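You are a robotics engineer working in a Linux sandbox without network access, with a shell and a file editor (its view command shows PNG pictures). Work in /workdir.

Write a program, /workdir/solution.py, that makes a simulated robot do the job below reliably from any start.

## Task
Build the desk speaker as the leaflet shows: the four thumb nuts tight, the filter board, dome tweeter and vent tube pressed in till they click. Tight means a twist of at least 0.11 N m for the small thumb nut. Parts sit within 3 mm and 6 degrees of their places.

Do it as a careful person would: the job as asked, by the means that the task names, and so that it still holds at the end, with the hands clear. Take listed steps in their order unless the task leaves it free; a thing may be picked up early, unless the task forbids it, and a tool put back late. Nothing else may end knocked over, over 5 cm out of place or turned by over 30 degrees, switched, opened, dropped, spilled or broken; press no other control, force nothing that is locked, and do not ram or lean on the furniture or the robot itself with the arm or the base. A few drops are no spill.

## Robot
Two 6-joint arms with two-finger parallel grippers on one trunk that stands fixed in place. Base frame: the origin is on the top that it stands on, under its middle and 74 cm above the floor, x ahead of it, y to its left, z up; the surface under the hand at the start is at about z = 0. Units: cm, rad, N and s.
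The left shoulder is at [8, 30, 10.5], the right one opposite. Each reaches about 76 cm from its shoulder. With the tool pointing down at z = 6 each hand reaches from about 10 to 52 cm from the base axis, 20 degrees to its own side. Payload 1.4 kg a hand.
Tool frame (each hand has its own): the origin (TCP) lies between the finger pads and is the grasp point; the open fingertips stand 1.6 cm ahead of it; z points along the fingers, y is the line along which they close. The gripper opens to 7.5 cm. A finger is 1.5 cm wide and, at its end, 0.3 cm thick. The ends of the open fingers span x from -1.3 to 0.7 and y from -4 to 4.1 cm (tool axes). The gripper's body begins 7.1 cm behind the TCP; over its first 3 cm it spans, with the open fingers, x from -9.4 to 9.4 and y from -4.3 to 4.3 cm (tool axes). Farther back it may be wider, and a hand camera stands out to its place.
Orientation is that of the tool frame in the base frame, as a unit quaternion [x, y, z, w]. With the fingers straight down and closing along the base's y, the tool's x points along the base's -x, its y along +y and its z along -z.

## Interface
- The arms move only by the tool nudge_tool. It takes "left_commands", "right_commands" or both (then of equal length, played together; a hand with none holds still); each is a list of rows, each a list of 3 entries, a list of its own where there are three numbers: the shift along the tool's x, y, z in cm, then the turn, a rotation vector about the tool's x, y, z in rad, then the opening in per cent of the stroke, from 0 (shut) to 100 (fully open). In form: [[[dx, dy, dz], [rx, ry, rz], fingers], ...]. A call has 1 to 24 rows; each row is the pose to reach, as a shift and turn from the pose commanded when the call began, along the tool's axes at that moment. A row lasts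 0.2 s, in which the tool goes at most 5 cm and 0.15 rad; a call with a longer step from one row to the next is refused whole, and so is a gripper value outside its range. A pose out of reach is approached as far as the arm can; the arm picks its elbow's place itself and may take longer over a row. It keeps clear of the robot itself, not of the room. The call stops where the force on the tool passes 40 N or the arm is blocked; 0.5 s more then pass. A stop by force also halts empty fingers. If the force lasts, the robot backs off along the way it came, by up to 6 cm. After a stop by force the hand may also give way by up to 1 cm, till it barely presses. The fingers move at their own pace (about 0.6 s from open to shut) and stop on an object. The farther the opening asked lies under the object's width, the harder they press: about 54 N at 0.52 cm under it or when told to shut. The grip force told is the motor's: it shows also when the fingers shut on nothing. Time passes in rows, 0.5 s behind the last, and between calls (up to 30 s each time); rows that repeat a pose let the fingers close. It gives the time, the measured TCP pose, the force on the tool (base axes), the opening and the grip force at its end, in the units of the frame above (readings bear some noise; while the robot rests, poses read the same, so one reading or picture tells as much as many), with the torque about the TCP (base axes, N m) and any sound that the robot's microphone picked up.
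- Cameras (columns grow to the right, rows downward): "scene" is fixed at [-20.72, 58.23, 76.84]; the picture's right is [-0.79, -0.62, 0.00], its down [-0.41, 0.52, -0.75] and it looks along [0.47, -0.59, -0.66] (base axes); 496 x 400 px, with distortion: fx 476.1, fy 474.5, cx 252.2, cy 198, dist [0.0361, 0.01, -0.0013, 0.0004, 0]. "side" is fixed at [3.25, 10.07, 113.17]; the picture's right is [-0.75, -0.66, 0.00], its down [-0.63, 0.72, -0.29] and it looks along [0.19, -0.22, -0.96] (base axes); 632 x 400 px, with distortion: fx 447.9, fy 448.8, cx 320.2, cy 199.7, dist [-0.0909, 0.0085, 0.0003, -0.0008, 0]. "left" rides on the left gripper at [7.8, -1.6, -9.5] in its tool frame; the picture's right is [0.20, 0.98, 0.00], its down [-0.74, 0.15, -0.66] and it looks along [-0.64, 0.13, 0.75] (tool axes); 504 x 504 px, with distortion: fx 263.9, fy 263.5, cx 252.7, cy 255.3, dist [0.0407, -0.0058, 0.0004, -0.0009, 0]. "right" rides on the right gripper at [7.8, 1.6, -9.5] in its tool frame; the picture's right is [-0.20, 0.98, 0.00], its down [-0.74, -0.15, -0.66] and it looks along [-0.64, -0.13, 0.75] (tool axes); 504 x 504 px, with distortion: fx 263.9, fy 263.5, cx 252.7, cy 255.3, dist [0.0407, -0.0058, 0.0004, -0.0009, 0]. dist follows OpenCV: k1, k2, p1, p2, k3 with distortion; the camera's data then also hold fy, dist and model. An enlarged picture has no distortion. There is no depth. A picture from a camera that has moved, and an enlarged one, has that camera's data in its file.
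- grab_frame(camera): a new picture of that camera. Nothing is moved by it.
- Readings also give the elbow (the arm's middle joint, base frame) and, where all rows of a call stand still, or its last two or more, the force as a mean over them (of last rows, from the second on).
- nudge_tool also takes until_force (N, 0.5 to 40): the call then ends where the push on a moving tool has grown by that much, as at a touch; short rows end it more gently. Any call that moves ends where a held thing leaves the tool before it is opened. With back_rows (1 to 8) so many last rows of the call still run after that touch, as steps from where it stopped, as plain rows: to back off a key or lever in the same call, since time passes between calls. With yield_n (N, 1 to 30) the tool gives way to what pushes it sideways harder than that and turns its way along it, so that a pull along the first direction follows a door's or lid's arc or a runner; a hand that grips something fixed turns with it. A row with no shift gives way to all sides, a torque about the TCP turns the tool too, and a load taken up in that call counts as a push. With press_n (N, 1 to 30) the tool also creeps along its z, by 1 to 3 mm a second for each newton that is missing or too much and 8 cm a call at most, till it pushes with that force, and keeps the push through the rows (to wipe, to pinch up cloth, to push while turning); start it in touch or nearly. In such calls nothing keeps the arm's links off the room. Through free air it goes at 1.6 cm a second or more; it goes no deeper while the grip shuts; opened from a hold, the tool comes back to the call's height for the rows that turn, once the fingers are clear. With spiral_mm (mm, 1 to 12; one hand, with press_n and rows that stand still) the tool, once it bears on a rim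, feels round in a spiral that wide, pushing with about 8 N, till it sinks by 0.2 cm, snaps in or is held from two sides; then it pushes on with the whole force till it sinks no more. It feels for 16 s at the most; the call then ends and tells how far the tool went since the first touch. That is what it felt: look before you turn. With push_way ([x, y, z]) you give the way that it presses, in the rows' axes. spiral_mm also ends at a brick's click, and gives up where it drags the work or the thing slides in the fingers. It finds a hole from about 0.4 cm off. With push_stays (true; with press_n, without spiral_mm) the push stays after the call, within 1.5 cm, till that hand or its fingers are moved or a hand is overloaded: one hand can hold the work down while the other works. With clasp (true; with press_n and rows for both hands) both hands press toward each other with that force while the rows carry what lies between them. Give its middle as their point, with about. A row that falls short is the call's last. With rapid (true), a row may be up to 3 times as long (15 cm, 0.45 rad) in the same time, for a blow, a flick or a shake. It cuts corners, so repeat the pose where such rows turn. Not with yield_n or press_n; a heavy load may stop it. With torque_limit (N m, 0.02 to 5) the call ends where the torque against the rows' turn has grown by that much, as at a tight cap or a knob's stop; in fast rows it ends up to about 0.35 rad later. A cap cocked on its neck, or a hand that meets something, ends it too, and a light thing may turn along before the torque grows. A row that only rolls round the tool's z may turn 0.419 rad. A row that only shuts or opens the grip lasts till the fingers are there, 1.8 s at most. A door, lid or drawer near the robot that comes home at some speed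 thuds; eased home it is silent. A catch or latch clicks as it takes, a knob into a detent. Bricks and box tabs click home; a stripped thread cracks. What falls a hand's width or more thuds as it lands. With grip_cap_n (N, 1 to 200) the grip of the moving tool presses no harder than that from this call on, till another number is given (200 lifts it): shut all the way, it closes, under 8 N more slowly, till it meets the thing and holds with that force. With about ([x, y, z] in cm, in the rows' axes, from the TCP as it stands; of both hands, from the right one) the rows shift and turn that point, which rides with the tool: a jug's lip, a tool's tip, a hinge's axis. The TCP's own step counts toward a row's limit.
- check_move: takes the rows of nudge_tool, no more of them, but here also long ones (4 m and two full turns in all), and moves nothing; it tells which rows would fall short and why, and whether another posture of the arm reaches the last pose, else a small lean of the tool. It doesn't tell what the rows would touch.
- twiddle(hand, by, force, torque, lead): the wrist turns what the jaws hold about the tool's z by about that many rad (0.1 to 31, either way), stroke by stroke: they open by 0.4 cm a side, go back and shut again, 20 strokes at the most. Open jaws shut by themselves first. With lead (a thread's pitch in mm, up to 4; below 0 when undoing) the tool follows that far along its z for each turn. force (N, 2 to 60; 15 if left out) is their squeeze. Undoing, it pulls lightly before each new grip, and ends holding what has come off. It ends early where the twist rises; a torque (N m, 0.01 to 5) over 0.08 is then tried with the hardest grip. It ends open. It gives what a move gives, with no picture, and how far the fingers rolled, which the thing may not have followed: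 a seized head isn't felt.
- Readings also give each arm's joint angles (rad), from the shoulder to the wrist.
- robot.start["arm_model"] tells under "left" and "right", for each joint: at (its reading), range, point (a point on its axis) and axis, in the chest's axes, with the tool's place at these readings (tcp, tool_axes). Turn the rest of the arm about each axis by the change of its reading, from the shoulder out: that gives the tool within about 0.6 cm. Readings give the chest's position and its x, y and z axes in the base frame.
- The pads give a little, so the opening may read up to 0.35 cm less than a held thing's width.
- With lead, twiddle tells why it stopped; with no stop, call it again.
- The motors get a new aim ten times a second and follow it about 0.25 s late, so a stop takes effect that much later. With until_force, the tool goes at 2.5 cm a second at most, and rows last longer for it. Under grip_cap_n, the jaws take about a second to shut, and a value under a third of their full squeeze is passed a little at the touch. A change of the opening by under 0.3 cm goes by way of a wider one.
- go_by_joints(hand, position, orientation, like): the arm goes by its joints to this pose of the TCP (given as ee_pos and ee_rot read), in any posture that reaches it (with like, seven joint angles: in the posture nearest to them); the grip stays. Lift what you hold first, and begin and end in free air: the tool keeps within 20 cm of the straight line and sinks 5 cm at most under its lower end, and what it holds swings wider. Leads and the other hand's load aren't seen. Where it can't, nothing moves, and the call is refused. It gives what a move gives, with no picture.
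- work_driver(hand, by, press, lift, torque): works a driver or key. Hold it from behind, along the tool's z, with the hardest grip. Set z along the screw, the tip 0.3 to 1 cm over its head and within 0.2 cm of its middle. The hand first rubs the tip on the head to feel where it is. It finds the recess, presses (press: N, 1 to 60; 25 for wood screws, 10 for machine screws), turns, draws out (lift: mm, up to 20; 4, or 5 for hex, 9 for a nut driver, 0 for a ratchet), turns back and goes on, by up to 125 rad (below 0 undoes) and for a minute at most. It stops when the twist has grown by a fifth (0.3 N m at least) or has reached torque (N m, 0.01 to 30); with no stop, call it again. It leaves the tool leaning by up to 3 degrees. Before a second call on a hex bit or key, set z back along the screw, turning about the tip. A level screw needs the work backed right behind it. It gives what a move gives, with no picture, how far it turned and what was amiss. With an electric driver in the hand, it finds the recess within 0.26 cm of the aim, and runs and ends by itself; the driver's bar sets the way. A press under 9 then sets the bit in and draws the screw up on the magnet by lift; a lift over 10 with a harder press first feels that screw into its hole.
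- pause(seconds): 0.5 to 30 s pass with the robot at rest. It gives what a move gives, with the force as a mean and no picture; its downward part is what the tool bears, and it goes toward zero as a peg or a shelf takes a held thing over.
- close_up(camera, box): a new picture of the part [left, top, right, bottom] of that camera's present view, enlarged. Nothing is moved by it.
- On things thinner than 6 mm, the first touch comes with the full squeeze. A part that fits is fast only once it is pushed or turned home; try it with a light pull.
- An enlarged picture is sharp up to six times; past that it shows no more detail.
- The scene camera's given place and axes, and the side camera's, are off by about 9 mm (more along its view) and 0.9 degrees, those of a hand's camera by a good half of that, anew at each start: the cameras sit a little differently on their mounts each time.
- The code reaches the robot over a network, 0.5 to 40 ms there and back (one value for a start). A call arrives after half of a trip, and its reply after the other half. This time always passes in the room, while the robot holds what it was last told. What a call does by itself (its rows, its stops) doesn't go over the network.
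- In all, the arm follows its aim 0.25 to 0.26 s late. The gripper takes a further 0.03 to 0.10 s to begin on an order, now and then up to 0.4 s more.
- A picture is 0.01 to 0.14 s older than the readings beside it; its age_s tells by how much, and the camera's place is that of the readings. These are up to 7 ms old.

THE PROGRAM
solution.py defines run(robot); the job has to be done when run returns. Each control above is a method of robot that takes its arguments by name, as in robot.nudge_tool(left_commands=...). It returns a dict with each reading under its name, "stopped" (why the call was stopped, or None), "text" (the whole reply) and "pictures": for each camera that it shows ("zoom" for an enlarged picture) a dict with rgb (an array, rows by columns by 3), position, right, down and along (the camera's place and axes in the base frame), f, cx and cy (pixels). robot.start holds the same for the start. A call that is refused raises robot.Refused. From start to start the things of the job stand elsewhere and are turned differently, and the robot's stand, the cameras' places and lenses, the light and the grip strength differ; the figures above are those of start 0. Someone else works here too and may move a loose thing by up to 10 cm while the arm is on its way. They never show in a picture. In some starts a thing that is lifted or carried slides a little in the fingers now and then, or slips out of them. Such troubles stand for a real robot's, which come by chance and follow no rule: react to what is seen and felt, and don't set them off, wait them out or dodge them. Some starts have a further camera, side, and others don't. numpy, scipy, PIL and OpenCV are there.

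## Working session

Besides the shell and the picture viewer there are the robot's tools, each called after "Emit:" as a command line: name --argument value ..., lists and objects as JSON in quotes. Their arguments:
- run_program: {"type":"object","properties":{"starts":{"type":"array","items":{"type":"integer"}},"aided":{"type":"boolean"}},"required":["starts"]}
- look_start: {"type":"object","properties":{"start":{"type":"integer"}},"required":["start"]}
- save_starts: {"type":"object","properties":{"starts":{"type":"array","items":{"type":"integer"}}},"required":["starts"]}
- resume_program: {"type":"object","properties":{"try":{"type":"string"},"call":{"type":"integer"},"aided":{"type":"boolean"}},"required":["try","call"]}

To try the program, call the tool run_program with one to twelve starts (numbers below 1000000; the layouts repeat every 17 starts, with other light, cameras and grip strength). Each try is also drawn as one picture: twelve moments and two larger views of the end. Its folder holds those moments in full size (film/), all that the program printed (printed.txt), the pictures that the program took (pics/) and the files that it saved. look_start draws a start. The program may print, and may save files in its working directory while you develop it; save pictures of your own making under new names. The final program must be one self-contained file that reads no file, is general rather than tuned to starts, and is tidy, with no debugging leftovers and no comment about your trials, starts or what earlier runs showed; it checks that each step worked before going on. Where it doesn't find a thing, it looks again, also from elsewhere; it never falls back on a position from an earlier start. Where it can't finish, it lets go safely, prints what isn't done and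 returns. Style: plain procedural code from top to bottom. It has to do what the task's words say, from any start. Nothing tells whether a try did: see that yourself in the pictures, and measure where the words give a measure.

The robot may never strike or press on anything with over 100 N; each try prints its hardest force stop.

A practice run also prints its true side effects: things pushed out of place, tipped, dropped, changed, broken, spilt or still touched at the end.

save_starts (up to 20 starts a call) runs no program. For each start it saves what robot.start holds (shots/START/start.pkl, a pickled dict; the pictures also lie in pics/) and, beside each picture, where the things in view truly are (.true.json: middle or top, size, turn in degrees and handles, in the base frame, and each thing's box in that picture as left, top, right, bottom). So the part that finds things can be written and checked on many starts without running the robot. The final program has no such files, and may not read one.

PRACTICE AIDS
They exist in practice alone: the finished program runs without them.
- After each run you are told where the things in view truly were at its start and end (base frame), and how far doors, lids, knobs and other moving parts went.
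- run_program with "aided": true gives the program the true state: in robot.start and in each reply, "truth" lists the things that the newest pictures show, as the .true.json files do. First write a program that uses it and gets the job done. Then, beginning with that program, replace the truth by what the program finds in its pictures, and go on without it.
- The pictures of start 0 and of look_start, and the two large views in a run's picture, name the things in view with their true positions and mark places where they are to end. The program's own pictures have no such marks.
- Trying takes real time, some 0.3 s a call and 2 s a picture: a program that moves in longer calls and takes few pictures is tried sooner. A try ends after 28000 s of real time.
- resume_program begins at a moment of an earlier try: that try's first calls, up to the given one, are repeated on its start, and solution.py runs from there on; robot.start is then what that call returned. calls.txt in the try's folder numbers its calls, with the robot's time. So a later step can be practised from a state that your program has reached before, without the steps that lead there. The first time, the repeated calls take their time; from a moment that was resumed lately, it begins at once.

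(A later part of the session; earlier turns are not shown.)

Emit:
run_program --starts '[149,166,183,200,155,172,153,154,145,151,147,143]'

```text
start 149: the program ran to its end; ended at 1379 s after 701 calls; force stops 0; side effects: none; picture: runs/020_start149/film.png
truly, at the start (base frame, cm): desk speaker cabinet middle [47.0, -12.4, 3.6], turned 1.0 degrees; damping ring middle [6.5, -10.2, 1.1], turned 40.0 degrees; window brace middle [24.5, -5.0, 3.6], turned -180.0 degrees; walnut dowel middle [48.6, 2.6, 1.5], turned 142.0 degrees; walnut dowel middle [26.7, 13.7, 1.5], turned -84.0 degrees; walnut dowel middle [-5.7, -4.6, 1.5], turned 29.0 degrees; walnut dowel middle [35.1, -23.6, 1.5], turned 78.0 degrees; front baffle middle [73.7, -18.0, 2.5], turned -180.0 degrees; bass driver middle [55.7, 15.4, 3.5], turned -154.0 degrees; filter board middle [26.9, -20.1, 1.3], turned 177.0 degrees; small thumb nut middle [-1.2, -25.6, 0.7], turned -175.0 degrees; small thumb nut middle [30.5, 3.1, 0.7], turned -65.0 degrees; small thumb nut middle [31.1, -7.5, 0.7], turned 156.0 degrees; small thumb nut middle [10.8, 8.8, 0.7], turned 86.0 degrees; dome tweeter middle [70.4, -5.6, 1.4], turned 103.0 degrees; bass vent tube middle [20.3, -19.1, 2.3], turned -163.0 degrees
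truly, at the end (base frame, cm): desk speaker cabinet middle [33.0, 23.9, 3.6], turned 0.0 degrees; walnut dowel middle [43.4, 29.6, 6.9], turned 101.0 degrees; walnut dowel middle [43.3, 18.0, 6.9], turned 123.0 degrees; front baffle middle [33.0, 23.9, 8.5], turned -1.0 degrees; bass driver middle [28.4, 23.9, 7.9], turned -91.0 degrees; small thumb nut middle [31.8, 27.2, 9.5], turned -120.0 degrees; small thumb nut middle [25.1, 20.7, 9.5], turned -96.0 degrees; small thumb nut middle [31.7, 20.6, 9.5], turned 152.0 degrees; small thumb nut middle [25.2, 27.3, 9.5], turned 113.0 degrees; dome tweeter middle [39.3, 26.5, 8.0], turned 132.0 degrees; bass vent tube middle [39.2, 20.4, 7.1], turned -103.0 degrees; leaflet middle [44.0, -36.4, 13.3], turned -180.0 degrees
The speaker is built.

start 166: the program ran to its end; ended at 1330 s after 711 calls; force stops 0; side effects: none; picture: runs/020_start166/film.png
truly, at the start (base frame, cm): desk speaker cabinet middle [47.0, -12.4, 3.6], turned 1.0 degrees; damping ring middle [6.5, -10.2, 1.1], turned 40.0 degrees; window brace middle [24.5, -5.0, 3.6], turned -180.0 degrees; walnut dowel middle [48.6, 2.6, 1.5], turned 142.0 degrees; walnut dowel middle [26.7, 13.7, 1.5], turned -84.0 degrees; walnut dowel middle [-5.7, -4.6, 1.5], turned 29.0 degrees; walnut dowel middle [35.1, -23.6, 1.5], turned 78.0 degrees; front baffle middle [73.7, -18.0, 2.5], turned -180.0 degrees; bass driver middle [55.7, 15.4, 3.5], turned -154.0 degrees; filter board middle [26.9, -20.1, 1.3], turned 177.0 degrees; small thumb nut middle [-1.2, -25.6, 0.7], turned -175.0 degrees; small thumb nut middle [30.5, 3.1, 0.7], turned -65.0 degrees; small thumb nut middle [31.1, -7.5, 0.7], turned 156.0 degrees; small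 thumb nut middle [10.8, 8.8, 0.7], turned 86.0 degrees; dome tweeter middle [70.4, -5.6, 1.4], turned 103.0 degrees; bass vent tube middle [20.3, -19.1, 2.3], turned -163.0 degrees
truly, at the end (base frame, cm): desk speaker cabinet middle [32.9, 23.8, 3.6], turned 0.0 degrees; walnut dowel middle [43.2, 29.6, 6.9], turned 101.0 degrees; walnut dowel middle [43.2, 18.0, 6.9], turned -169.0 degrees; front baffle middle [32.9, 23.8, 8.5], turned 0.0 degrees; bass driver middle [28.3, 23.8, 7.9], turned -91.0 degrees; small thumb nut middle [-1.2, -25.6, 0.7], turned -175.0 degrees; small thumb nut middle [25.0, 20.5, 9.5], turned -110.0 degrees; small thumb nut middle [31.6, 20.5, 9.5], turned 143.0 degrees; small thumb nut middle [25.1, 27.2, 9.5], turned 104.0 degrees; dome tweeter middle [39.2, 26.5, 8.0], turned 132.0 degrees; bass vent tube middle [39.1, 20.4, 7.1], turned -103.0 degrees; leaflet middle [44.0, -36.4, 13.3], turned -180.0 degrees
The speaker is built.

start 183: the program ran to its end; ended at 1381 s after 716 calls; force stops 0; side effects: none; picture: runs/020_start183/film.png
truly, at the start (base frame, cm): desk speaker cabinet middle [47.0, -12.4, 3.6], turned 1.0 degrees; damping ring middle [6.5, -10.2, 1.1], turned 40.0 degrees; window brace middle [24.5, -5.0, 3.6], turned -180.0 degrees; walnut dowel middle [48.6, 2.6, 1.5], turned 142.0 degrees; walnut dowel middle [26.7, 13.7, 1.5], turned -84.0 degrees; walnut dowel middle [-5.7, -4.6, 1.5], turned 29.0 degrees; walnut dowel middle [35.1, -23.6, 1.5], turned 78.0 degrees; front baffle middle [73.7, -18.0, 2.5], turned -180.0 degrees; bass driver middle [55.7, 15.4, 3.5], turned -154.0 degrees; filter board middle [26.9, -20.1, 1.3], turned 177.0 degrees; small thumb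 nut middle [-1.2, -25.6, 0.7], turned -175.0 degrees; small thumb nut middle [30.5, 3.1, 0.7], turned -65.0 degrees; small thumb nut middle [31.1, -7.5, 0.7], turned 156.0 degrees; small thumb nut middle [10.8, 8.8, 0.7], turned 86.0 degrees; dome tweeter middle [70.4, -5.6, 1.4], turned 103.0 degrees; bass vent tube middle [20.3, -19.1, 2.3], turned -163.0 degrees
truly, at the end (base frame, cm): desk speaker cabinet middle [32.5, 24.5, 3.6], turned 0.0 degrees; window brace middle [34.3, 24.5, 4.2], turned 180.0 degrees; walnut dowel middle [22.2, 30.3, 7.2], turned -169.0 degrees; walnut dowel middle [42.8, 30.3, 6.9], turned 79.0 degrees; walnut dowel middle [42.8, 18.7, 6.9], turned -169.0 degrees; front baffle middle [32.5, 24.5, 8.5], turned 0.0 degrees; bass driver middle [27.9, 24.5, 7.9], turned 179.0 degrees; small thumb nut middle [31.2, 27.8, 9.5], turned -122.0 degrees; small thumb nut middle [24.6, 27.9, 9.5], turned -70.0 degrees; small thumb nut middle [31.2, 21.2, 9.5], turned 154.0 degrees; dome tweeter middle [38.7, 27.1, 8.0], turned 118.0 degrees; bass vent tube middle [38.7, 21.0, 7.1], turned -104.0 degrees; leaflet middle [44.0, -36.4, 13.3], turned -180.0 degrees
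The speaker is built.

start 200: the program ran to its end; ended at 1346 s after 696 calls; force stops 0; side effects: none; picture: runs/020_start200/film.png
truly, at the start (base frame, cm): desk speaker cabinet middle [47.0, -12.4, 3.6], turned 1.0 degrees; damping ring middle [6.5, -10.2, 1.1], turned 40.0 degrees; window brace middle [24.5, -5.0, 3.6], turned -180.0 degrees; walnut dowel middle [48.6, 2.6, 1.5], turned 142.0 degrees; walnut dowel middle [26.7, 13.7, 1.5], turned -84.0 degrees; walnut dowel middle [-5.7, -4.6, 1.5], turned 29.0 degrees; walnut dowel middle [35.1, -23.6, 1.5], turned 78.0 degrees; front baffle middle [73.7, -18.0, 2.5], turned -180.0 degrees; bass driver middle [55.7, 15.4, 3.5], turned -154.0 degrees; filter board middle [26.9, -20.1, 1.3], turned 177.0 degrees; small thumb nut middle [-1.2, -25.6, 0.7], turned -175.0 degrees; small thumb nut middle [30.5, 3.1, 0.7], turned -65.0 degrees; small thumb nut middle [31.1, -7.5, 0.7], turned 156.0 degrees; small thumb nut middle [10.8, 8.8, 0.7], turned 86.0 degrees; dome tweeter middle [70.4, -5.6, 1.4], turned 103.0 degrees; bass vent tube middle [20.3, -19.1, 2.3], turned -163.0 degrees
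truly, at the end (base frame, cm): desk speaker cabinet middle [33.1, 24.4, 3.6], turned 0.0 degrees; window brace middle [34.9, 24.4, 4.2], turned 180.0 degrees; walnut dowel middle [43.5, 30.2, 6.9], turned 101.0 degrees; walnut dowel middle [43.4, 18.6, 6.9], turned 124.0 degrees; front baffle middle [33.2, 24.4, 8.5], turned 0.0 degrees; bass driver middle [28.6, 24.4, 7.9], turned -91.0 degrees; small thumb nut middle [31.9, 27.7, 9.5], turned -96.0 degrees; small thumb nut middle [31.9, 21.1, 9.5], turned 154.0 degrees; small thumb nut middle [25.3, 27.8, 9.5], turned 117.0 degrees; dome tweeter middle [39.4, 27.1, 8.0], turned 133.0 degrees; bass vent tube middle [39.4, 21.0, 7.1], turned -103.0 degrees; leaflet middle [44.0, -36.4, 13.3], turned -180.0 degrees
The speaker is built.

start 155: the program ran to its end; ended at 1416 s after 736 calls; force stops 0; side effects: none; picture: runs/020_start155/film.png
truly, at the start (base frame, cm): desk speaker cabinet middle [48.5, 15.0, 3.6], turned -72.0 degrees; damping ring middle [14.2, -22.1, 1.1], turned -116.0 degrees; window brace middle [29.5, 0.0, 3.6], turned -180.0 degrees; front baffle middle [65.6, -12.6, 2.0], turned -178.0 degrees; bass driver middle [75.5, 7.5, 3.5], turned 177.0 degrees; filter board middle [1.8, -14.6, 1.3], turned 146.0 degrees; small thumb nut middle [34.2, -15.0, 0.7], turned -163.0 degrees; small thumb nut middle [43.8, -16.7, 0.7], turned 66.0 degrees; dome tweeter middle [81.4, -26.4, 1.4], turned -70.0 degrees; bass vent tube middle [49.4, -2.6, 2.3], turned -136.0 degrees
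truly, at the end (base frame, cm): desk speaker cabinet middle [30.4, 27.2, 3.6], turned 90.0 degrees; walnut dowel middle [24.7, 37.5, 7.0], turned 33.0 degrees; walnut dowel middle [36.3, 37.5, 6.9], turned -79.0 degrees; front baffle middle [30.4, 27.2, 8.5], turned 90.0 degrees; bass driver middle [30.4, 22.7, 7.9], turned -180.0 degrees; filter board middle [30.4, 33.4, 2.5], turned 90.0 degrees; small thumb nut middle [33.8, 25.9, 9.5], turned -151.0 degrees; small thumb nut middle [27.1, 26.0, 9.5], turned 42.0 degrees; dome tweeter middle [27.8, 33.4, 8.0], turned 94.0 degrees; bass vent tube middle [33.9, 33.4, 7.1], turned -91.0 degrees
The speaker is built.

start 172: the program ran to its end; ended at 1445 s after 739 calls; force stops 0; side effects: none; picture: runs/020_start172/film.png
truly, at the start (base frame, cm): desk speaker cabinet middle [48.5, 15.0, 3.6], turned -72.0 degrees; damping ring middle [14.2, -22.1, 1.1], turned -116.0 degrees; window brace middle [29.5, 0.0, 3.6], turned -180.0 degrees; front baffle middle [65.6, -12.6, 2.0], turned -178.0 degrees; bass driver middle [75.5, 7.5, 3.5], turned 177.0 degrees; filter board middle [1.8, -14.6, 1.3], turned 146.0 degrees; small thumb nut middle [34.2, -15.0, 0.7], turned -163.0 degrees; small thumb nut middle [43.8, -16.7, 0.7], turned 66.0 degrees; dome tweeter middle [81.4, -26.4, 1.4], turned -70.0 degrees; bass vent tube middle [49.4, -2.6, 2.3], turned -136.0 degrees
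truly, at the end (base frame, cm): desk speaker cabinet middle [31.0, 27.2, 3.6], turned 90.0 degrees; walnut dowel middle [25.2, 37.5, 6.9], turned 34.0 degrees; walnut dowel middle [36.8, 37.5, 6.9], turned -79.0 degrees; front baffle middle [31.0, 27.2, 8.5], turned 90.0 degrees; bass driver middle [31.0, 22.6, 7.9], turned -91.0 degrees; filter board middle [31.0, 33.4, 2.5], turned 90.0 degrees; small thumb nut middle [34.3, 25.9, 9.5], turned -152.0 degrees; small thumb nut middle [27.7, 25.9, 9.5], turned 47.0 degrees; dome tweeter middle [28.4, 33.4, 8.0], turned 33.0 degrees; bass vent tube middle [34.5, 33.4, 7.1], turned -91.0 degrees
The speaker is built.

start 153: the program ran to its end; ended at 958 s after 502 calls; force stops 0; side effects: none; picture: runs/020_start153/film.png
truly, at the start (base frame, cm): desk speaker cabinet middle [18.9, -12.8, 3.6], turned 95.0 degrees; damping ring middle [54.1, -47.3, 1.1], turned 64.0 degrees; window brace middle [35.0, -25.5, 3.6], turned -90.0 degrees; walnut dowel middle [52.7, -24.6, 1.5], turned 3.0 degrees; walnut dowel middle [43.4, -36.2, 1.5], turned 70.0 degrees; walnut dowel middle [23.9, -30.2, 1.5], turned -117.0 degrees; walnut dowel middle [26.3, -33.6, 1.5], turned -37.0 degrees; front baffle middle [28.8, 31.6, 1.9], turned -177.0 degrees; bass driver middle [25.0, 7.4, 3.5], turned -175.0 degrees; filter board middle [46.1, -18.4, 1.3], turned -16.0 degrees; small thumb nut middle [29.8, -4.4, 0.7], turned 56.0 degrees; small thumb nut middle [50.8, -34.2, 0.7], turned -95.0 degrees; small thumb nut middle [19.3, -39.5, 0.7], turned -120.0 degrees; small thumb nut middle [47.5, -44.2, 0.7], turned -127.0 degrees; dome tweeter middle [46.0, -0.6, 1.4], turned 160.0 degrees;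 bass vent tube middle [47.3, -8.6, 2.3], turned 12.0 degrees
truly, at the end (base frame, cm): desk speaker cabinet middle [18.9, -12.8, 3.6], turned 95.0 degrees; damping ring middle [19.4, -17.4, 2.3], turned 84.0 degrees; walnut dowel middle [23.8, -2.0, 6.9], turned 62.0 degrees; walnut dowel middle [12.2, -3.1, 6.9], turned 174.0 degrees; front baffle middle [18.9, -12.8, 8.5], turned 95.0 degrees; bass driver middle [19.4, -17.3, 7.9], turned -175.0 degrees; filter board middle [18.3, -6.6, 2.5], turned 95.0 degrees; small thumb nut middle [23.0, -20.4, 9.5], turned 1.0 degrees; small thumb nut middle [22.4, -13.8, 9.5], turned -98.0 degrees; small thumb nut middle [16.3, -21.0, 9.5], turned -100.0 degrees; small thumb nut middle [15.8, -14.3, 9.5], turned -95.0 degrees; dome tweeter middle [15.7, -6.8, 8.0], turned 180.0 degrees; bass vent tube middle [21.8, -6.3, 7.1], turned 48.0 degrees
The speaker is built.

start 154: the program ran to its end; ended at 1038 s after 529 calls; force stops 0; side effects: none; picture: runs/020_start154/film.png
truly, at the start (base frame, cm): desk speaker cabinet middle [31.5, 17.9, 3.6], turned -176.0 degrees; damping ring middle [50.7, -2.0, 1.1], turned 151.0 degrees; window brace middle [35.0, 4.5, 3.6], turned -90.0 degrees; walnut dowel middle [50.3, 27.7, 1.5], turned -163.0 degrees; front baffle middle [54.9, 60.0, 2.5], turned -141.0 degrees; bass driver middle [20.0, 41.7, 3.5], turned -153.0 degrees; filter board middle [50.0, 17.4, 1.3], turned 75.0 degrees; small thumb nut middle [61.6, -10.8, 0.7], turned 106.0 degrees; small thumb nut middle [38.3, -7.6, 0.7], turned -127.0 degrees; small thumb nut middle [35.5, -17.2, 0.7], turned -33.0 degrees; small thumb nut middle [45.5, -15.8, 0.7], turned -123.0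 degrees; dome tweeter middle [26.2, 61.0, 1.4], turned 86.0 degrees; bass vent tube middle [37.5, 33.1, 2.3], turned -134.0 degrees; leaflet middle [66.4, 24.0, 13.3], turned -90.0 degrees
truly, at the end (base frame, cm): desk speaker cabinet middle [31.5, 17.9, 3.6], turned -176.0 degrees; window brace middle [29.8, 17.8, 4.2], turned -176.0 degrees; walnut dowel middle [21.6, 11.4, 6.9], turned -98.0 degrees; walnut dowel middle [20.9, 23.0, 7.0], turned -8.0 degrees; walnut dowel middle [41.4, 24.4, 7.0], turned -165.0 degrees; front baffle middle [31.6, 17.9, 8.5], turned -176.0 degrees; bass driver middle [36.2, 18.2, 7.9], turned -177.0 degrees; small thumb nut middle [33.1, 14.7, 9.5], turned 102.0 degrees; small thumb nut middle [39.3, 21.7, 9.5], turned -147.0 degrees; small thumb nut middle [32.7, 21.3, 9.5], turned -46.0 degrees; small thumb nut middle [39.7, 15.1, 9.5], turned -153.0 degrees; dome tweeter middle [25.6, 14.8, 8.0], turned -16.0 degrees; bass vent tube middle [25.2, 20.9, 7.1], turned -161.0 degrees
The speaker is built.

start 145: the program ran to its end; ended at 1257 s after 780 calls; force stops 0; side effects: none; picture: runs/020_start145/film.png
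truly, at the start (base frame, cm): desk speaker cabinet middle [19.0, 20.4, 3.6], turned -128.0 degrees; damping ring middle [2.4, -16.1, 1.1], turned -146.0 degrees; window brace middle [17.3, -3.9, 3.6], turned -135.0 degrees; walnut dowel middle [15.2, -14.9, 1.5], turned -114.0 degrees; walnut dowel middle [6.5, -3.4, 1.5], turned 27.0 degrees; walnut dowel middle [29.1, -5.7, 1.5], turned -28.0 degrees; front baffle middle [67.1, 22.8, 2.5], turned -34.0 degrees; bass driver middle [34.9, 34.9, 3.5], turned 32.0 degrees; filter board middle [34.2, 11.1, 1.3], turned -48.0 degrees; small thumb nut middle [35.3, -7.3, 0.7], turned 30.0 degrees; small thumb nut middle [19.5, -21.7, 0.7], turned -50.0 degrees; small thumb nut middle [28.0, -15.3, 0.7], turned -78.0 degrees; small thumb nut middle [18.0, -26.0, 0.7], turned -176.0 degrees; dome tweeter middle [58.7, 39.8, 1.4], turned 147.0 degrees; bass vent tube middle [42.5, -0.1, 2.3], turned -144.0 degrees; leaflet middle [52.1, -11.0, 13.3], turned -137.0 degrees
truly, at the end (base frame, cm): desk speaker cabinet middle [18.9, 20.4, 3.6], turned -128.0 degrees; walnut dowel middle [17.1, 8.7, 6.9], turned 39.0 degrees; front baffle middle [19.0, 20.4, 8.5], turned -129.0 degrees; bass driver middle [21.9, 24.0, 7.9], turned -39.0 degrees; filter board middle [15.1, 15.5, 2.5], turned -128.0 degrees; small thumb nut middle [21.4, 28.7, 9.5], turned -59.0 degrees; small thumb nut middle [17.2, 23.5, 9.5], turned -17.0 degrees; small thumb nut middle [26.5, 24.5, 9.5], turned -79.0 degrees; small thumb nut middle [22.4, 19.3, 9.5], turned -172.0 degrees; dome tweeter middle [17.2, 13.9, 8.0], turned 91.0 degrees; bass vent tube middle [12.4, 17.7, 7.1], turned -125.0 degrees; leaflet middle [52.1, -11.0, 13.3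], turned -137.0 degrees
The speaker is built.

start 151: the program ran to its end; ended at 990 s after 496 calls; force stops 0; side effects: none; picture: runs/020_start151/film.png
truly, at the start (base frame, cm): desk speaker cabinet middle [29.0, 26.9, 3.6], turned 6.0 degrees; damping ring middle [50.2, -2.3, 1.1], turned 127.0 degrees; window brace middle [35.0, 4.5, 3.6], turned -90.0 degrees; walnut dowel middle [33.1, -20.4, 1.5], turned 111.0 degrees; walnut dowel middle [40.8, 15.9, 1.5], turned -133.0 degrees; walnut dowel middle [41.8, -21.8, 1.5], turned -97.0 degrees; walnut dowel middle [24.0, 5.0, 1.5], turned 8.0 degrees; front baffle middle [54.1, 59.6, 2.4], turned -167.0 degrees; bass driver middle [27.6, 47.3, 3.5], turned 74.0 degrees; filter board middle [47.0, 12.5, 1.3], turned 88.0 degrees; small thumb nut middle [44.7, -18.7, 0.7], turned 92.0 degrees; small thumb nut middle [23.1, -1.4, 0.7], turned -122.0 degrees; small thumb nut middle [52.3, -9.1, 0.7], turned -103.0 degrees; small thumb nut middle [33.2, -11.3, 0.7], turned 142.0 degrees; dome tweeter middle [22.9, 64.2, 1.4], turned 23.0 degrees; bass vent tube middle [46.8, 30.0, 2.3], turned 110.0 degrees
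truly, at the end (base frame, cm): desk speaker cabinet middle [29.0, 26.9, 3.6], turned 6.0 degrees; walnut dowel middle [39.8, 22.2, 6.9], turned 152.0 degrees; walnut dowel middle [38.6, 33.7, 6.9], turned -28.0 degrees; front baffle middle [29.0, 26.9, 8.5], turned 6.0 degrees; bass driver middle [24.4, 26.4, 7.9], turned 6.0 degrees; filter board middle [35.1, 27.6, 2.5], turned 6.0 degrees; small thumb nut middle [27.4, 30.0, 9.5], turned 108.0 degrees; small thumb nut middle [21.5, 22.7, 9.5], turned -130.0 degrees; small thumb nut middle [28.1, 23.4, 9.5], turned -123.0 degrees; small thumb nut middle [20.8, 29.3, 9.5], turned -176.0 degrees; dome tweeter middle [34.9, 30.2, 8.0], turned -47.0 degrees; bass vent tube middle [35.5, 24.1, 7.1], turned 100.0 degrees
The speaker is built.

start 147: the program ran to its end; ended at 1014 s after 532 calls; force stops 0; side effects: none; picture: runs/020_start147/film.png
truly, at the start (base frame, cm): desk speaker cabinet middle [31.7, 22.6, 3.6], turned -87.0 degrees; damping ring middle [52.7, -4.8, 1.1], turned -20.0 degrees; window brace middle [35.0, 4.5, 3.6], turned -90.0 degrees; walnut dowel middle [15.7, 18.8, 1.5], turned -90.0 degrees; walnut dowel middle [50.3, 15.3, 1.5], turned 93.0 degrees; walnut dowel middle [48.6, 30.1, 1.5], turned -108.0 degrees; walnut dowel middle [41.5, 25.1, 1.5], turned -101.0 degrees; front baffle middle [48.0, 53.7, 2.5], turned -90.0 degrees; bass driver middle [23.9, 45.1, 3.5], turned -18.0 degrees; filter board middle [55.0, -17.0, 1.3], turned -119.0 degrees; small thumb nut middle [50.5, 19.2, 0.7], turned -37.0 degrees; small thumb nut middle [16.4, 15.7, 0.7], turned 171.0 degrees; small thumb nut middle [44.2, 16.9, 0.7], turned 157.0 degrees; small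 thumb nut middle [29.5, -14.7, 0.7], turned -80.0 degrees; dome tweeter middle [28.4, 62.1, 1.4], turned 117.0 degrees; bass vent tube middle [43.5, 32.4, 2.3], turned -22.0 degrees
truly, at the end (base frame, cm): desk speaker cabinet middle [31.7, 22.6, 3.6], turned -87.0 degrees; walnut dowel middle [26.4, 12.0, 6.9], turned 59.0 degrees; walnut dowel middle [38.0, 12.6, 6.9], turned -143.0 degrees; front baffle middle [31.8, 22.6, 8.5], turned -87.0 degrees; bass driver middle [31.5, 27.2, 7.9], turned -88.0 degrees; filter board middle [32.0, 16.4, 2.5], turned -87.0 degrees; small thumb nut middle [28.4, 23.7, 9.5], turned -30.0 degrees; small thumb nut middle [28.1, 30.4, 9.5], turned -138.0 degrees; small thumb nut middle [34.7, 30.7, 9.5], turned 159.0 degrees; small thumb nut middle [35.1, 24.0, 9.5], turned -80.0 degrees; dome tweeter middle [34.8, 16.5, 8.0], turned 30.0 degrees; bass vent tube middle [28.7, 16.2, 7.1], turned -65.0 degrees
The speaker is built.

start 143: the program ran to its end; ended at 980 s after 507 calls; force stops 0; side effects: none; picture: runs/020_start143/film.png
truly, at the start (base frame, cm): desk speaker cabinet middle [22.9, -4.9, 3.6], turned -8.0 degrees; damping ring middle [51.9, -47.6, 1.1], turned 33.0 degrees; window brace middle [35.0, -25.5, 3.6], turned -90.0 degrees; walnut dowel middle [20.8, -22.2, 1.5], turned 123.0 degrees; walnut dowel middle [26.3, -20.0, 1.5], turned -28.0 degrees; walnut dowel middle [36.9, -45.1, 1.5], turned 72.0 degrees; walnut dowel middle [41.4, -19.4, 1.5], turned -148.0 degrees; front baffle middle [48.0, 23.7, 2.5], turned -90.0 degrees; bass driver middle [30.1, 14.3, 3.5], turned -101.0 degrees; filter board middle [60.6, -42.1, 1.3], turned -109.0 degrees; small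 thumb nut middle [39.4, -39.7, 0.7], turned 153.0 degrees; small thumb nut middle [53.3, -18.6, 0.7], turned 27.0 degrees; small thumb nut middle [33.0, -40.9, 0.7], turned 87.0 degrees; small thumb nut middle [41.0, -11.3, 0.7], turned 49.0 degrees; dome tweeter middle [30.0, 30.1, 1.4], turned -73.0 degrees; bass vent tube middle [48.4, -35.5, 2.3], turned 17.0 degrees
truly, at the end (base frame, cm): desk speaker cabinet middle [22.9, -4.9, 3.6], turned -8.0 degrees; walnut dowel middle [34.0, -0.7, 6.9], turned 138.0 degrees; walnut dowel middle [32.2, -12.2, 6.9], turned -133.0 degrees; front baffle middle [22.9, -4.9, 8.5], turned -9.0 degrees; bass driver middle [18.4, -4.2, 7.9], turned -99.0 degrees; filter board middle [29.0, -5.8, 2.5], turned -8.0 degrees; small thumb nut middle [22.2, -1.4, 9.5], turned 178.0 degrees; small thumb nut middle [15.6, -0.4, 9.5], turned 41.0 degrees; small thumb nut middle [21.1, -8.0, 9.5], turned 115.0 degrees; small thumb nut middle [14.6, -6.9, 9.5], turned 47.0 degrees; dome tweeter middle [29.4, -3.2, 8.0], turned -127.0 degrees; bass vent tube middle [28.5, -9.2, 7.1], turned 67.0 degrees
The speaker is built.
```

```bash
cd /workdir; dev/sum.sh 020 | cut -c1-640
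```

```text
143 BEGIN ,,,,,,.|0:r24>ss SLID(board) r0eeep+|1:r16sep+|2:r0ep+!+|3:r0*ep+|4:r0ep+|5:r0ep+|6:r8ep+|7:l8seep+|8:l8seps+|9:r0ep+[r-8 4.5]ttT|10:r24ep+[r0 4.2]ttT|11:r0ep+[r0 4.2]ttttT|12:r0ep+[r0 4.1]ttT|13:r8ep+|14:l8ep+ || t=979.7 calls [507] rss 202 cpu 114 wall 1865
145 BEGIN ~,,,s,,,s.......... MAKEWAY(right) ,,,.|0:l0> lost(board) r16ssseep?|1:l0 MAKEWAY(right) l8 MAKEWAY(right) *l0 MAKEWAY(right) l0 MAKEWAY(right) l0 MAKEWAY(right) l0 MAKEWAY(right) ......,....,,NOPLANl0 MAKEWAY(right) *ep+|2:r-24sep+!+|3:l0ep+|4:l8ep+|5:l8 MAKEWAY(right) *ep+|6:....l-16*eep+|7:l32>sss SLID(baffle) sl8s dropped(baffle)  lost(baffle) .l8sep+|8:l0ssep+|9:l0ep+[l-8 4.6]ttT|10:l24ssep+[l-8 4.5]tttT|11:l24 MAKEWAY(right) sep+[l-8 2.0](loose)[l0 1.7]tttttT|12:l32 MAKEWAY(right) eeep+[l-8 4.5]ttttT|13:l16sep+|14:l24sep+ || t=1256.6 calls [780] rss 211 cpu 213 wall 2374
147 BEGIN ,,,,,,........|0:r24>l0sep?|1:r24>sl8sep+|2:l0eep+!+|3:l0ep+|4:l0ep+|5:l8ep+|6:l8seep+|7:l16ssep+|8:l0sep+|9:l0*ep+[l-8 4.5]ttT|10:l0ssep+[l0 4.2]ttT|11:l0ep+[l-8 4.5]ttT|12:l16sep+[l-8 4.3]tttT|13:l0ep+|14:l0sep+ || t=1014.4 calls [532] rss 200 cpu 123 wall 1881
149 BEGIN ~,,,,,,....|0: BRING s*sssr0>l16sep?|1:l0sep+|2:l0 MAKEWAY(right) eep+|3:l0ep+|4:l16sep?|5:l36 MAKEWAY(right) seps+|6:r40>*s**l8s SLID(dowel) ep+|7:r40>sssl8s dropped(baffle)  lost(baffle) .l8sep+|8:l24sseeeeeeeessl0ssep+|9:l0sep+[l0 4.3]ttT|10:l0ep+[l-8 4.5]ttT|11:l8ep+[l-8 4.3]tttT|12:NOPLAN DRAG(none) r-32>**l0ep+[l0 4.2]ttttT|13:l24 MAKEWAY(right) ep+|14:NOPLAN DRAG sl36 SLID(tweeter) eep+!+ || t=1378.5 calls [701] rss 206 cpu 205 wall 2458
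151 BEGIN ,,,,,,.,....,|0:l0ep+|1:l24sep+|2:l0ep+|3:l0ep+|4:l0ep+|5:l32ep+|6:l40ep+|7:l16>ssl8sssep+|8:l0sep+|9:l0ep+[l-8 4.6]ttT|10:l16ep+[l-8 2.1]ttT|11:l36sep+[l0 4.3]tttT|12:l40ep+[l-8 4.5]tttT|13:l8ep+|14:l0ssep+ || t=990.4 calls [496] rss 202 cpu 138 wall 1926
153 BEGIN ,,,,,,|0:r16seep?|1:r16sep+|2:r0eep+!+|3:r0ep+|4:r0*ep+|5:r16*ep+|6:r0ep+|7:l8 MAKEWAY(right) seep+|8:r8sep+|9:r0sep+[r-8 4.6]ttT|10:r0ep+[r-8 2.0]tttT|11:r8ep+[r0 4.3]tttT|12:r0ep+[r-8 4.6]ttT|13:r8ep+|14:r16sep+ || t=957.7 calls [502] rss 200 cpu 113 wall 1832
154 BEGIN ,,,,,,.|0:l8ep+|1:l24ssep+|2:l0eep+!+|3:l8ep+|4:l8ep+|5:l0ep+|6:r16eep+|7:l24ssseep+|8:l8l8sep+|9:l16ep+[l0 4.1]ttT|10:l36ep+[l0 4.1]stttT|11:l24sep+[l0 4.2]ttttT|12:r32eeep+[l0 4.1]ttT|13:l0ep+|14:l0ssep+ || t=1038.1 calls [529] rss 202 cpu 118 wall 1961
155 BEGIN ,,,,,,..|0: BRING  BRING  BRING s*sssl8 MAKEWAY(right) **ep?|1:r-16>**l8ep+|2:l0eep+|3:l0ep+|4:l8 MAKEWAY(right) ep+|5:r40>l0ep+|6:l24 MAKEWAY(right) ep?|7:r24>ssl24 MAKEWAY(right) ssssep+|8:NOPLAN DRAG s lost(driver) r56 lost(driver) .r56 lost(driver) .r56sssseeeeeeeessl8 lost(driver) l0l8sep+|9:l0ep+[l0 4.2]ttT|10:l0ep+[l0 4.3]ttT|11:l24 MAKEWAY(right) ep?[l0 4.2]ttT|12:l32 MAKEWAY(right) ep+[l0 4.3]ttT|13:l24sep+|14:NOPLAN DRAG ssr36>sssl0sep+ || t=1416.3 calls [736] rss 199 cpu 203 wall 2433
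166 BEGIN ~,,,,,,.....|0: BRING  MAKEWAY(right) s*sssr0>l16s MOVED(cabinet) eep?|1:l0sep+|2:l0 MAKEWAY(right) ep+!+|3:l0ep+|4:l16 SLID(dowel) ep?|5:l36 MAKEWAY(right) eeeeeeeel8ep+|6:r40>*s*l8ep+|7:r40>s SLID(baffle) ssl8sep+|8:l24sseeeeeeee*sssl8sep+|9:l0sep+[l0 4.3]ttttT|10:l0ep+[l-8 4.5]tttT|11:l8ep+[l-8 4.3]ttttT|12:NOPLAN DRAG(none) NOPLAN,s,NOPLAN DRAG(none) NOPLAN,,NOPLAN DRAG(none) NOPLAN,....,..,,..,.,. FAILED(12) |13:l24 MAKEWAY(right) ep+|14:NOPLAN DRAG l36ssep+ || t=1329.7 calls [711] rss 201 cpu 206 wall 2267
172 BEGIN ,,,,,,..|0: BRING  BRING  BRING s*sssl8 MAKEWAY(right) *s*sep+|1:r-16>**l8sep+|2:l0eep+!+|3:l0ep+|4:l8 MAKEWAY(right) sep+|5:r44>l0sep+|6:l24 MAKEWAY(right) ep+|7:r24>ssssl24 MAKEWAY(right) sssssep+|8:NOPLAN DRAG ss lost(driver) .l56sssseeeeeeee*sssl8sep+|9:l0ep+[l-8 4.3]tttT|10:l0ep+[l0 4.2]tttttT|11:l24eep?[l0 4.2]tttT|12:l32sep+[l-8 4.5]tttT|13:l24ep+|14:NOPLAN DRAG ssr36>ssl16 MAKEWAY(right) sep+ || t=1444.5 calls [739] rss 202 cpu 191 wall 2411
183 BEGIN ~,,,,,,......|0: BRING s*sssr0>l16e MOVED(cabinet) ep?|1:l0sep+|2:l0 MAKEWAY(right) ep+!+|3:l0ep+|4:l16ep?|5:l40 MAKEWAY(right) seeeeeeeel8ep+|6:r40>* SLID(dowel) *sl8ep+|7:r40>sssl16ssep+|8:l24sseeeeeeep+|9:l0ep+[l0 4.3]tttT|10:l0ep+[l0 4.3]ttT|11:l8ep+[l-8 4.3]tttT|12:NOPLAN DRAG(none) r-24>* MAKEWAY(left) *l0ep+[l0 4.2]ttT|13:l24 MAKEWAY(right) eps+|14:NOPLAN DRAG sl40ssep+!+ || t=1381.3 calls [716] rss 202 cpu 189 wall 2370
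200 BEGIN ~,,,,,,.....|0: BRING s*sssr0>l16s lost(board)  MOVED(cabinet) .l0ep+|1:l0ep+|2:l0 MAKEWAY(right) ep+!+|3:l0ep+|4:l16ep?|5:l40 MAKEWAY(right) eeeps+|6:r40>**s*sl8ep+|7:r40>s SLID(baffle) ssl8sep+|8:l24sseeeeeeee*ssl0sssep+|9:l0ep+[l0 4.3]ttttT|10:l0ep+[l0 4.3]ttT|11:l8ep+[l-8 4.3]tttT|12:NOPLAN DRAG(none) r-24>**l0ep+[l0 4.2]ttT|13:l24 MAKEWAY(right) seps+!+|14:NOPLAN DRAG ssl36sseep+ || t=1346.5 calls [696] rss 201 cpu 181 wall 2316
```

```bash
cd /workdir; cat /tmp/st.sh; /tmp/st.sh 020_start183 4 | cut -c1-190 | tail -22; echo; for s in 149 166 183 200 155 172 154 153 143 145 147 151; do echo $s $(grep -h "PUSH dowel" runs/020_start$s/log.txt | sed 's/.*PUSH dowel//' | awk '{gsub(/[][]/," "); printf "%s ", $3}') "|" $(grep -h "PLACED dowel" runs/020_start$s/log.txt | sed 's/.*PLACED dowel//' | awk '{gsub(/[][]/," "); printf "%s:%s ", $1,$4}'); done
```

```text
#!/bin/bash
# st.sh run_startN step
awk -v a="CHECKPOINT step $2 " -v b="CHECKPOINT step $(($2+1)) " 'index($0,a){p=1} index($0,b){p=0} p' /workdir/runs/$1/log.txt | grep -v "guard\|leaflet\|bolts" | sed 's/nudge_tool //; s/lag \[[^]]*\]//'
[194] travel left [ 0.01 -0.5   2.21  1.21  1.72  0.5 ] 69
[195] left t=351.7 rows 15  at [22.33 29.16 12.07]  F [1.9, 0.0, 2.3] gap 0.65 57.6 
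[196] fit left pic75 cabinet loose share 0.62 col 0.98 blur 2.2 d [ 0.05 -0.06 -0.07] [-0.  -0.  -0.2]
[197] fit left pic76 dowel held share 0.43 col 0.70 blur 2.7 d [-0.    0.01  0.01] [0.1 0.2 0. ]
[197] fit left pic76 dowel held share 0.00 col 0.00 blur 26.5 d [0. 0. 0.] [0. 0. 0.]
[198] left t=355.4 rows 9  at [22.26 29.3  11.31]  F [-1.6, 0.2, 0.6] gap 0.65 58.1 
[199] fit left pic77 cabinet loose share 0.48 col 0.96 blur 1.8 d [-0.03  0.09  0.03] [0.1 0.  0.2]
[199] fit left pic77 dowel held share 0.51 col 0.68 blur 2.0 d [-0.    0.   -0.01] [0.1 0.4 0. ]
[199] fit left pic77 dowel held share 0.00 col 0.00 blur 19.8 d [0. 0. 0.] [0. 0. 0.]
[200] left t=358.4 rows 9  at [22.31 29.34 11.22]  F [0.4, -0.5, 0.9] gap 0.65 58.1 
[200] settle [-0.08 -0.05 -0.06] [-0.06  0.39  0.12]
[201] left t=360.8 rows 9  at [22.26 29.26 11.17]  F [-0.5, 1.2, -0.2] gap 0.65 57.9 
[201] settle [-0.01  0.03 -0.  ] [0.04 0.14 0.03]
[202] left t=362.3 rows 5  at [22.28 29.3  10.2 ]  F [0.5, 0.7, 1.5] gap 0.65 57.8 
[202] ENTER dowel 0 [ 0.03 -0.01 -0.66] [ 0.1  -0.15  0.16]
[203] left t=363.9 rows 5 {'until_force': 6} at [22.3  29.34  9.12]  F [0.3, -0.1, 1.0] gap 0.65 57.7 stopped in row 5 (left hand): the force on the tool changed by
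[203] PUSH dowel [ 0.08 -0.02  0.06] [-0.07 -0.37  0.19]
[204] left t=365.0 rows 2  at [22.26 29.31  9.13]  F [-0.6, -0.7, -0.6] gap 1.93 0.1 
[205] left t=366.2 rows 3  at [22.25 29.31 11.95]  F [-0.8, 0.1, -1.6] gap 1.93 0.0 
[206] fit left pic78 cabinet loose share 0.53 col 0.99 blur 2.4 d [0.06 0.07 0.03] [ 0.  -0.   0.3]
[206] fit left pic78 dowel loose share 0.29 col 0.98 blur 8.1 d [-0.01  0.01 -0.45] [-0.1 -0.1  0. ]
[206] PLACED dowel None [0.   0.   0.03] [ 0.  0. -0.] False 

149 0.07 0.09 0.16 0.28 | True:-0.01 None:0.05 True:0.05 True:-0.01
166 0.03 -0.02 0.11 0.09 | True:-0.03 None:-0. True:-0.04 True:-0.02
183 0.03 0.06 0.07 -0.01 | True:-0.01 None:0.03 True:-0.05 True:-0.
200 0.04 0.19 0.07 0.04 | True:-0.03 None:0.1 True:0.02 True:0.
155 0.06 0. 0.19 0.07 | True:0.04 True:0.02 True:-0.14 None:0.03
172 0.11 0.07 0.18 0.08 | True:-0.01 True:0.06 True:0.01 True:-0.34
154 0.32 0.14 0.1 0.4 | True:0.01 True:-0.04 True:-0.05 True:0.
153 0.03 0.06 0.06 0.19 | True:0.06 True:-0.05 True:0.05 True:0.02
143 0.04 0.06 0.14 0.06 | True:0.01 True:0.05 True:-0.05 True:0.04
145 0.11 0.14 0.04 0.05 | True:0.12 True:0.13 True:0.02 True:-0.14
147 0.14 0.05 0.22 0.17 | True:-0.06 True:-0.01 True:-0.05 True:0.06
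151 -0. 0.03 0.12 0.01 | True:-0.04 True:-0.09 True:0.04 True:-0.23
```

```bash
cd /workdir; for s in 166 149; do timeout 250 python3 /tmp/t11.py runs/020_start$s/ck12.pkl nut 2>&1 | cut -c1-260 | tail -15; done
```

```text
[(array([0., 0.]), np.float64(0.0)), (array([ 44., -26.]), np.float64(-89.99999999999999))]
[-0.01  0.01 -0.04]
left 62
(-2.19, 0, 44, 19, array([1.77, 0.7 , 1.43, 0.31, 1.89, 0.32]), [(-2.2, 'tool', 'dowel', array([  3., -26.,  14.])), (-1.5, 'arm', 0, array([-0.,  0., 30.]))])
(-2.26, 0, 48, 18, array([1.73, 0.63, 1.61, 0.09, 1.69, 0.08]), [(-2.3, 'tool', 'dowel', array([  3., -26.,  14.])), (-1.2, 'arm', 0, array([ 1., -3., 27.]))])
(-2.67, 0, 40, 20, array([1.8 , 0.79, 1.16, 0.65, 2.03, 0.6 ]), [(-2.5, 'arm', 0, array([-2., -1., 31.])), (-1.5, 'tool', 'dowel', array([  3., -25.,  15.]))])
(-2.82, 0, 36, 21, array([1.81, 0.99, 0.72, 1.08, 2.1 , 0.9 ]), [(-2.7, 'arm', 0, array([-2., -4., 29.])), (-1.3, 'tool', 'dowel', array([  1., -26.,  15.]))])
(-2.85, 0, 56, 16, array([ 1.59,  0.61,  1.72, -0.1 ,  1.16, -0.32]), [(-2.9, 'tool', 'floor', array([  7., -12.,  -2.])), (-2.8, 'tool', 'dowel', array([  3., -26.,  14.]))])
right 145
(-0.6, 0, -32, 6, array([1.94, 0.06, 2.48, 1.13, 1.33, 0.33]), [(0.4, 'tool', 'floor', array([  1., -26.,   0.])), (0.5, 'arm', 0, array([-3., -8., 19.]))])
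(-0.7, 0, -39, 5, array([1.71, 0.11, 2.42, 1.25, 1.27, 0.33]), [(-0.6, 'arm', 0, array([ 2., -6., 19.])), (0.8, 'tool', 'dowel', array([  1., -26.,   3.]))])
(-0.72, 0, -32, 5, array([1.77, 0.  , 2.54, 1.11, 1.29, 0.41]), [(0.1, 'tool', 'dowel', array([  3., -25.,   6.])), (0.2, 'tool', 2, array([  2., -23.,   1.]))])
(-0.78, 0, -24, 6, array([ 1.97, -0.15,  2.46,  1.22,  1.37,  0.38]), [(0.7, 'tool', 'dowel', array([  1., -26.,   3.])), (1.4, 'tool', 'nut', array([  0., -25.,   3.]))])
(-0.94, 0, -24, 7, array([ 2.14, -0.06,  2.49,  1.11,  1.4 ,  0.29]), [(-0.2, 'tool', 'dowel', array([  1., -27.,  11.])), (0.4, 'tool', 'floor', array([  1., -25.,   0.]))])
spots 611 60
[(array([0., 0.]), np.float64(0.0)), (array([ 44., -26.]), np.float64(-89.99999999999999))]
[-0.01  0.01  0.04]
left 62
(-2.23, 0, 44, 19, array([1.78, 0.7 , 1.43, 0.31, 1.89, 0.33]), [(-2.2, 'tool', 'dowel', array([  3., -26.,  14.])), (-1.5, 'arm', 0, array([-0.,  0., 30.]))])
(-2.3, 0, 48, 18, array([1.73, 0.62, 1.61, 0.09, 1.69, 0.09]), [(-2.3, 'tool', 'dowel', array([  3., -26.,  14.])), (-1.0, 'arm', 0, array([ 1., -3., 27.]))])
(-2.73, 0, 40, 20, array([1.81, 0.79, 1.16, 0.65, 2.03, 0.61]), [(-2.4, 'arm', 0, array([-1., -1., 31.])), (-1.6, 'tool', 'dowel', array([  3., -25.,  15.]))])
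(-2.86, 0, 56, 16, array([ 1.6 ,  0.61,  1.72, -0.1 ,  1.17, -0.31]), [(-2.9, 'tool', 'floor', array([  7., -12.,  -2.])), (-2.8, 'tool', 'dowel', array([  3., -26.,  14.]))])
(-2.86, 0, 56, 17, array([ 1.67,  0.57,  1.8 , -0.19,  1.43, -0.11]), [(-2.9, 'tool', 'floor', array([  3., -11.,  -2.])), (-1.8, 'tool', 'dowel', array([  3., -25.,  14.]))])
right 145
(-0.62, 0, -32, 6, array([1.95, 0.06, 2.47, 1.13, 1.33, 0.33]), [(0.4, 'tool', 'floor', array([  1., -26.,   0.])), (0.5, 'tool', 'dowel', array([  1., -26.,   1.]))])
(-0.7, 0, -39, 5, array([1.72, 0.11, 2.42, 1.25, 1.27, 0.33]), [(-0.5, 'arm', 0, array([ 2., -6., 19.])), (0.7, 'tool', 'dowel', array([  1., -26.,   3.]))])
(-0.75, 0, -32, 5, array([ 1.77, -0.  ,  2.53,  1.11,  1.28,  0.41]), [(0.0, 'tool', 'dowel', array([  3., -25.,   6.])), (0.2, 'tool', 2, array([  2., -23.,   1.]))])
(-0.77, 0, -24, 6, array([ 1.98, -0.15,  2.45,  1.22,  1.36,  0.38]), [(0.7, 'tool', 'dowel', array([  1., -26.,   3.])), (1.4, 'tool', 'nut', array([  0., -25.,   3.]))])
(-0.95, 0, -39, 7, array([2.09, 0.24, 2.35, 1.21, 1.36, 0.2 ]), [(0.5, 'tool', 'nut', array([  0., -26.,   1.])), (0.5, 'arm', 0, array([-8., -7., 17.]))])
spots 590 60
```

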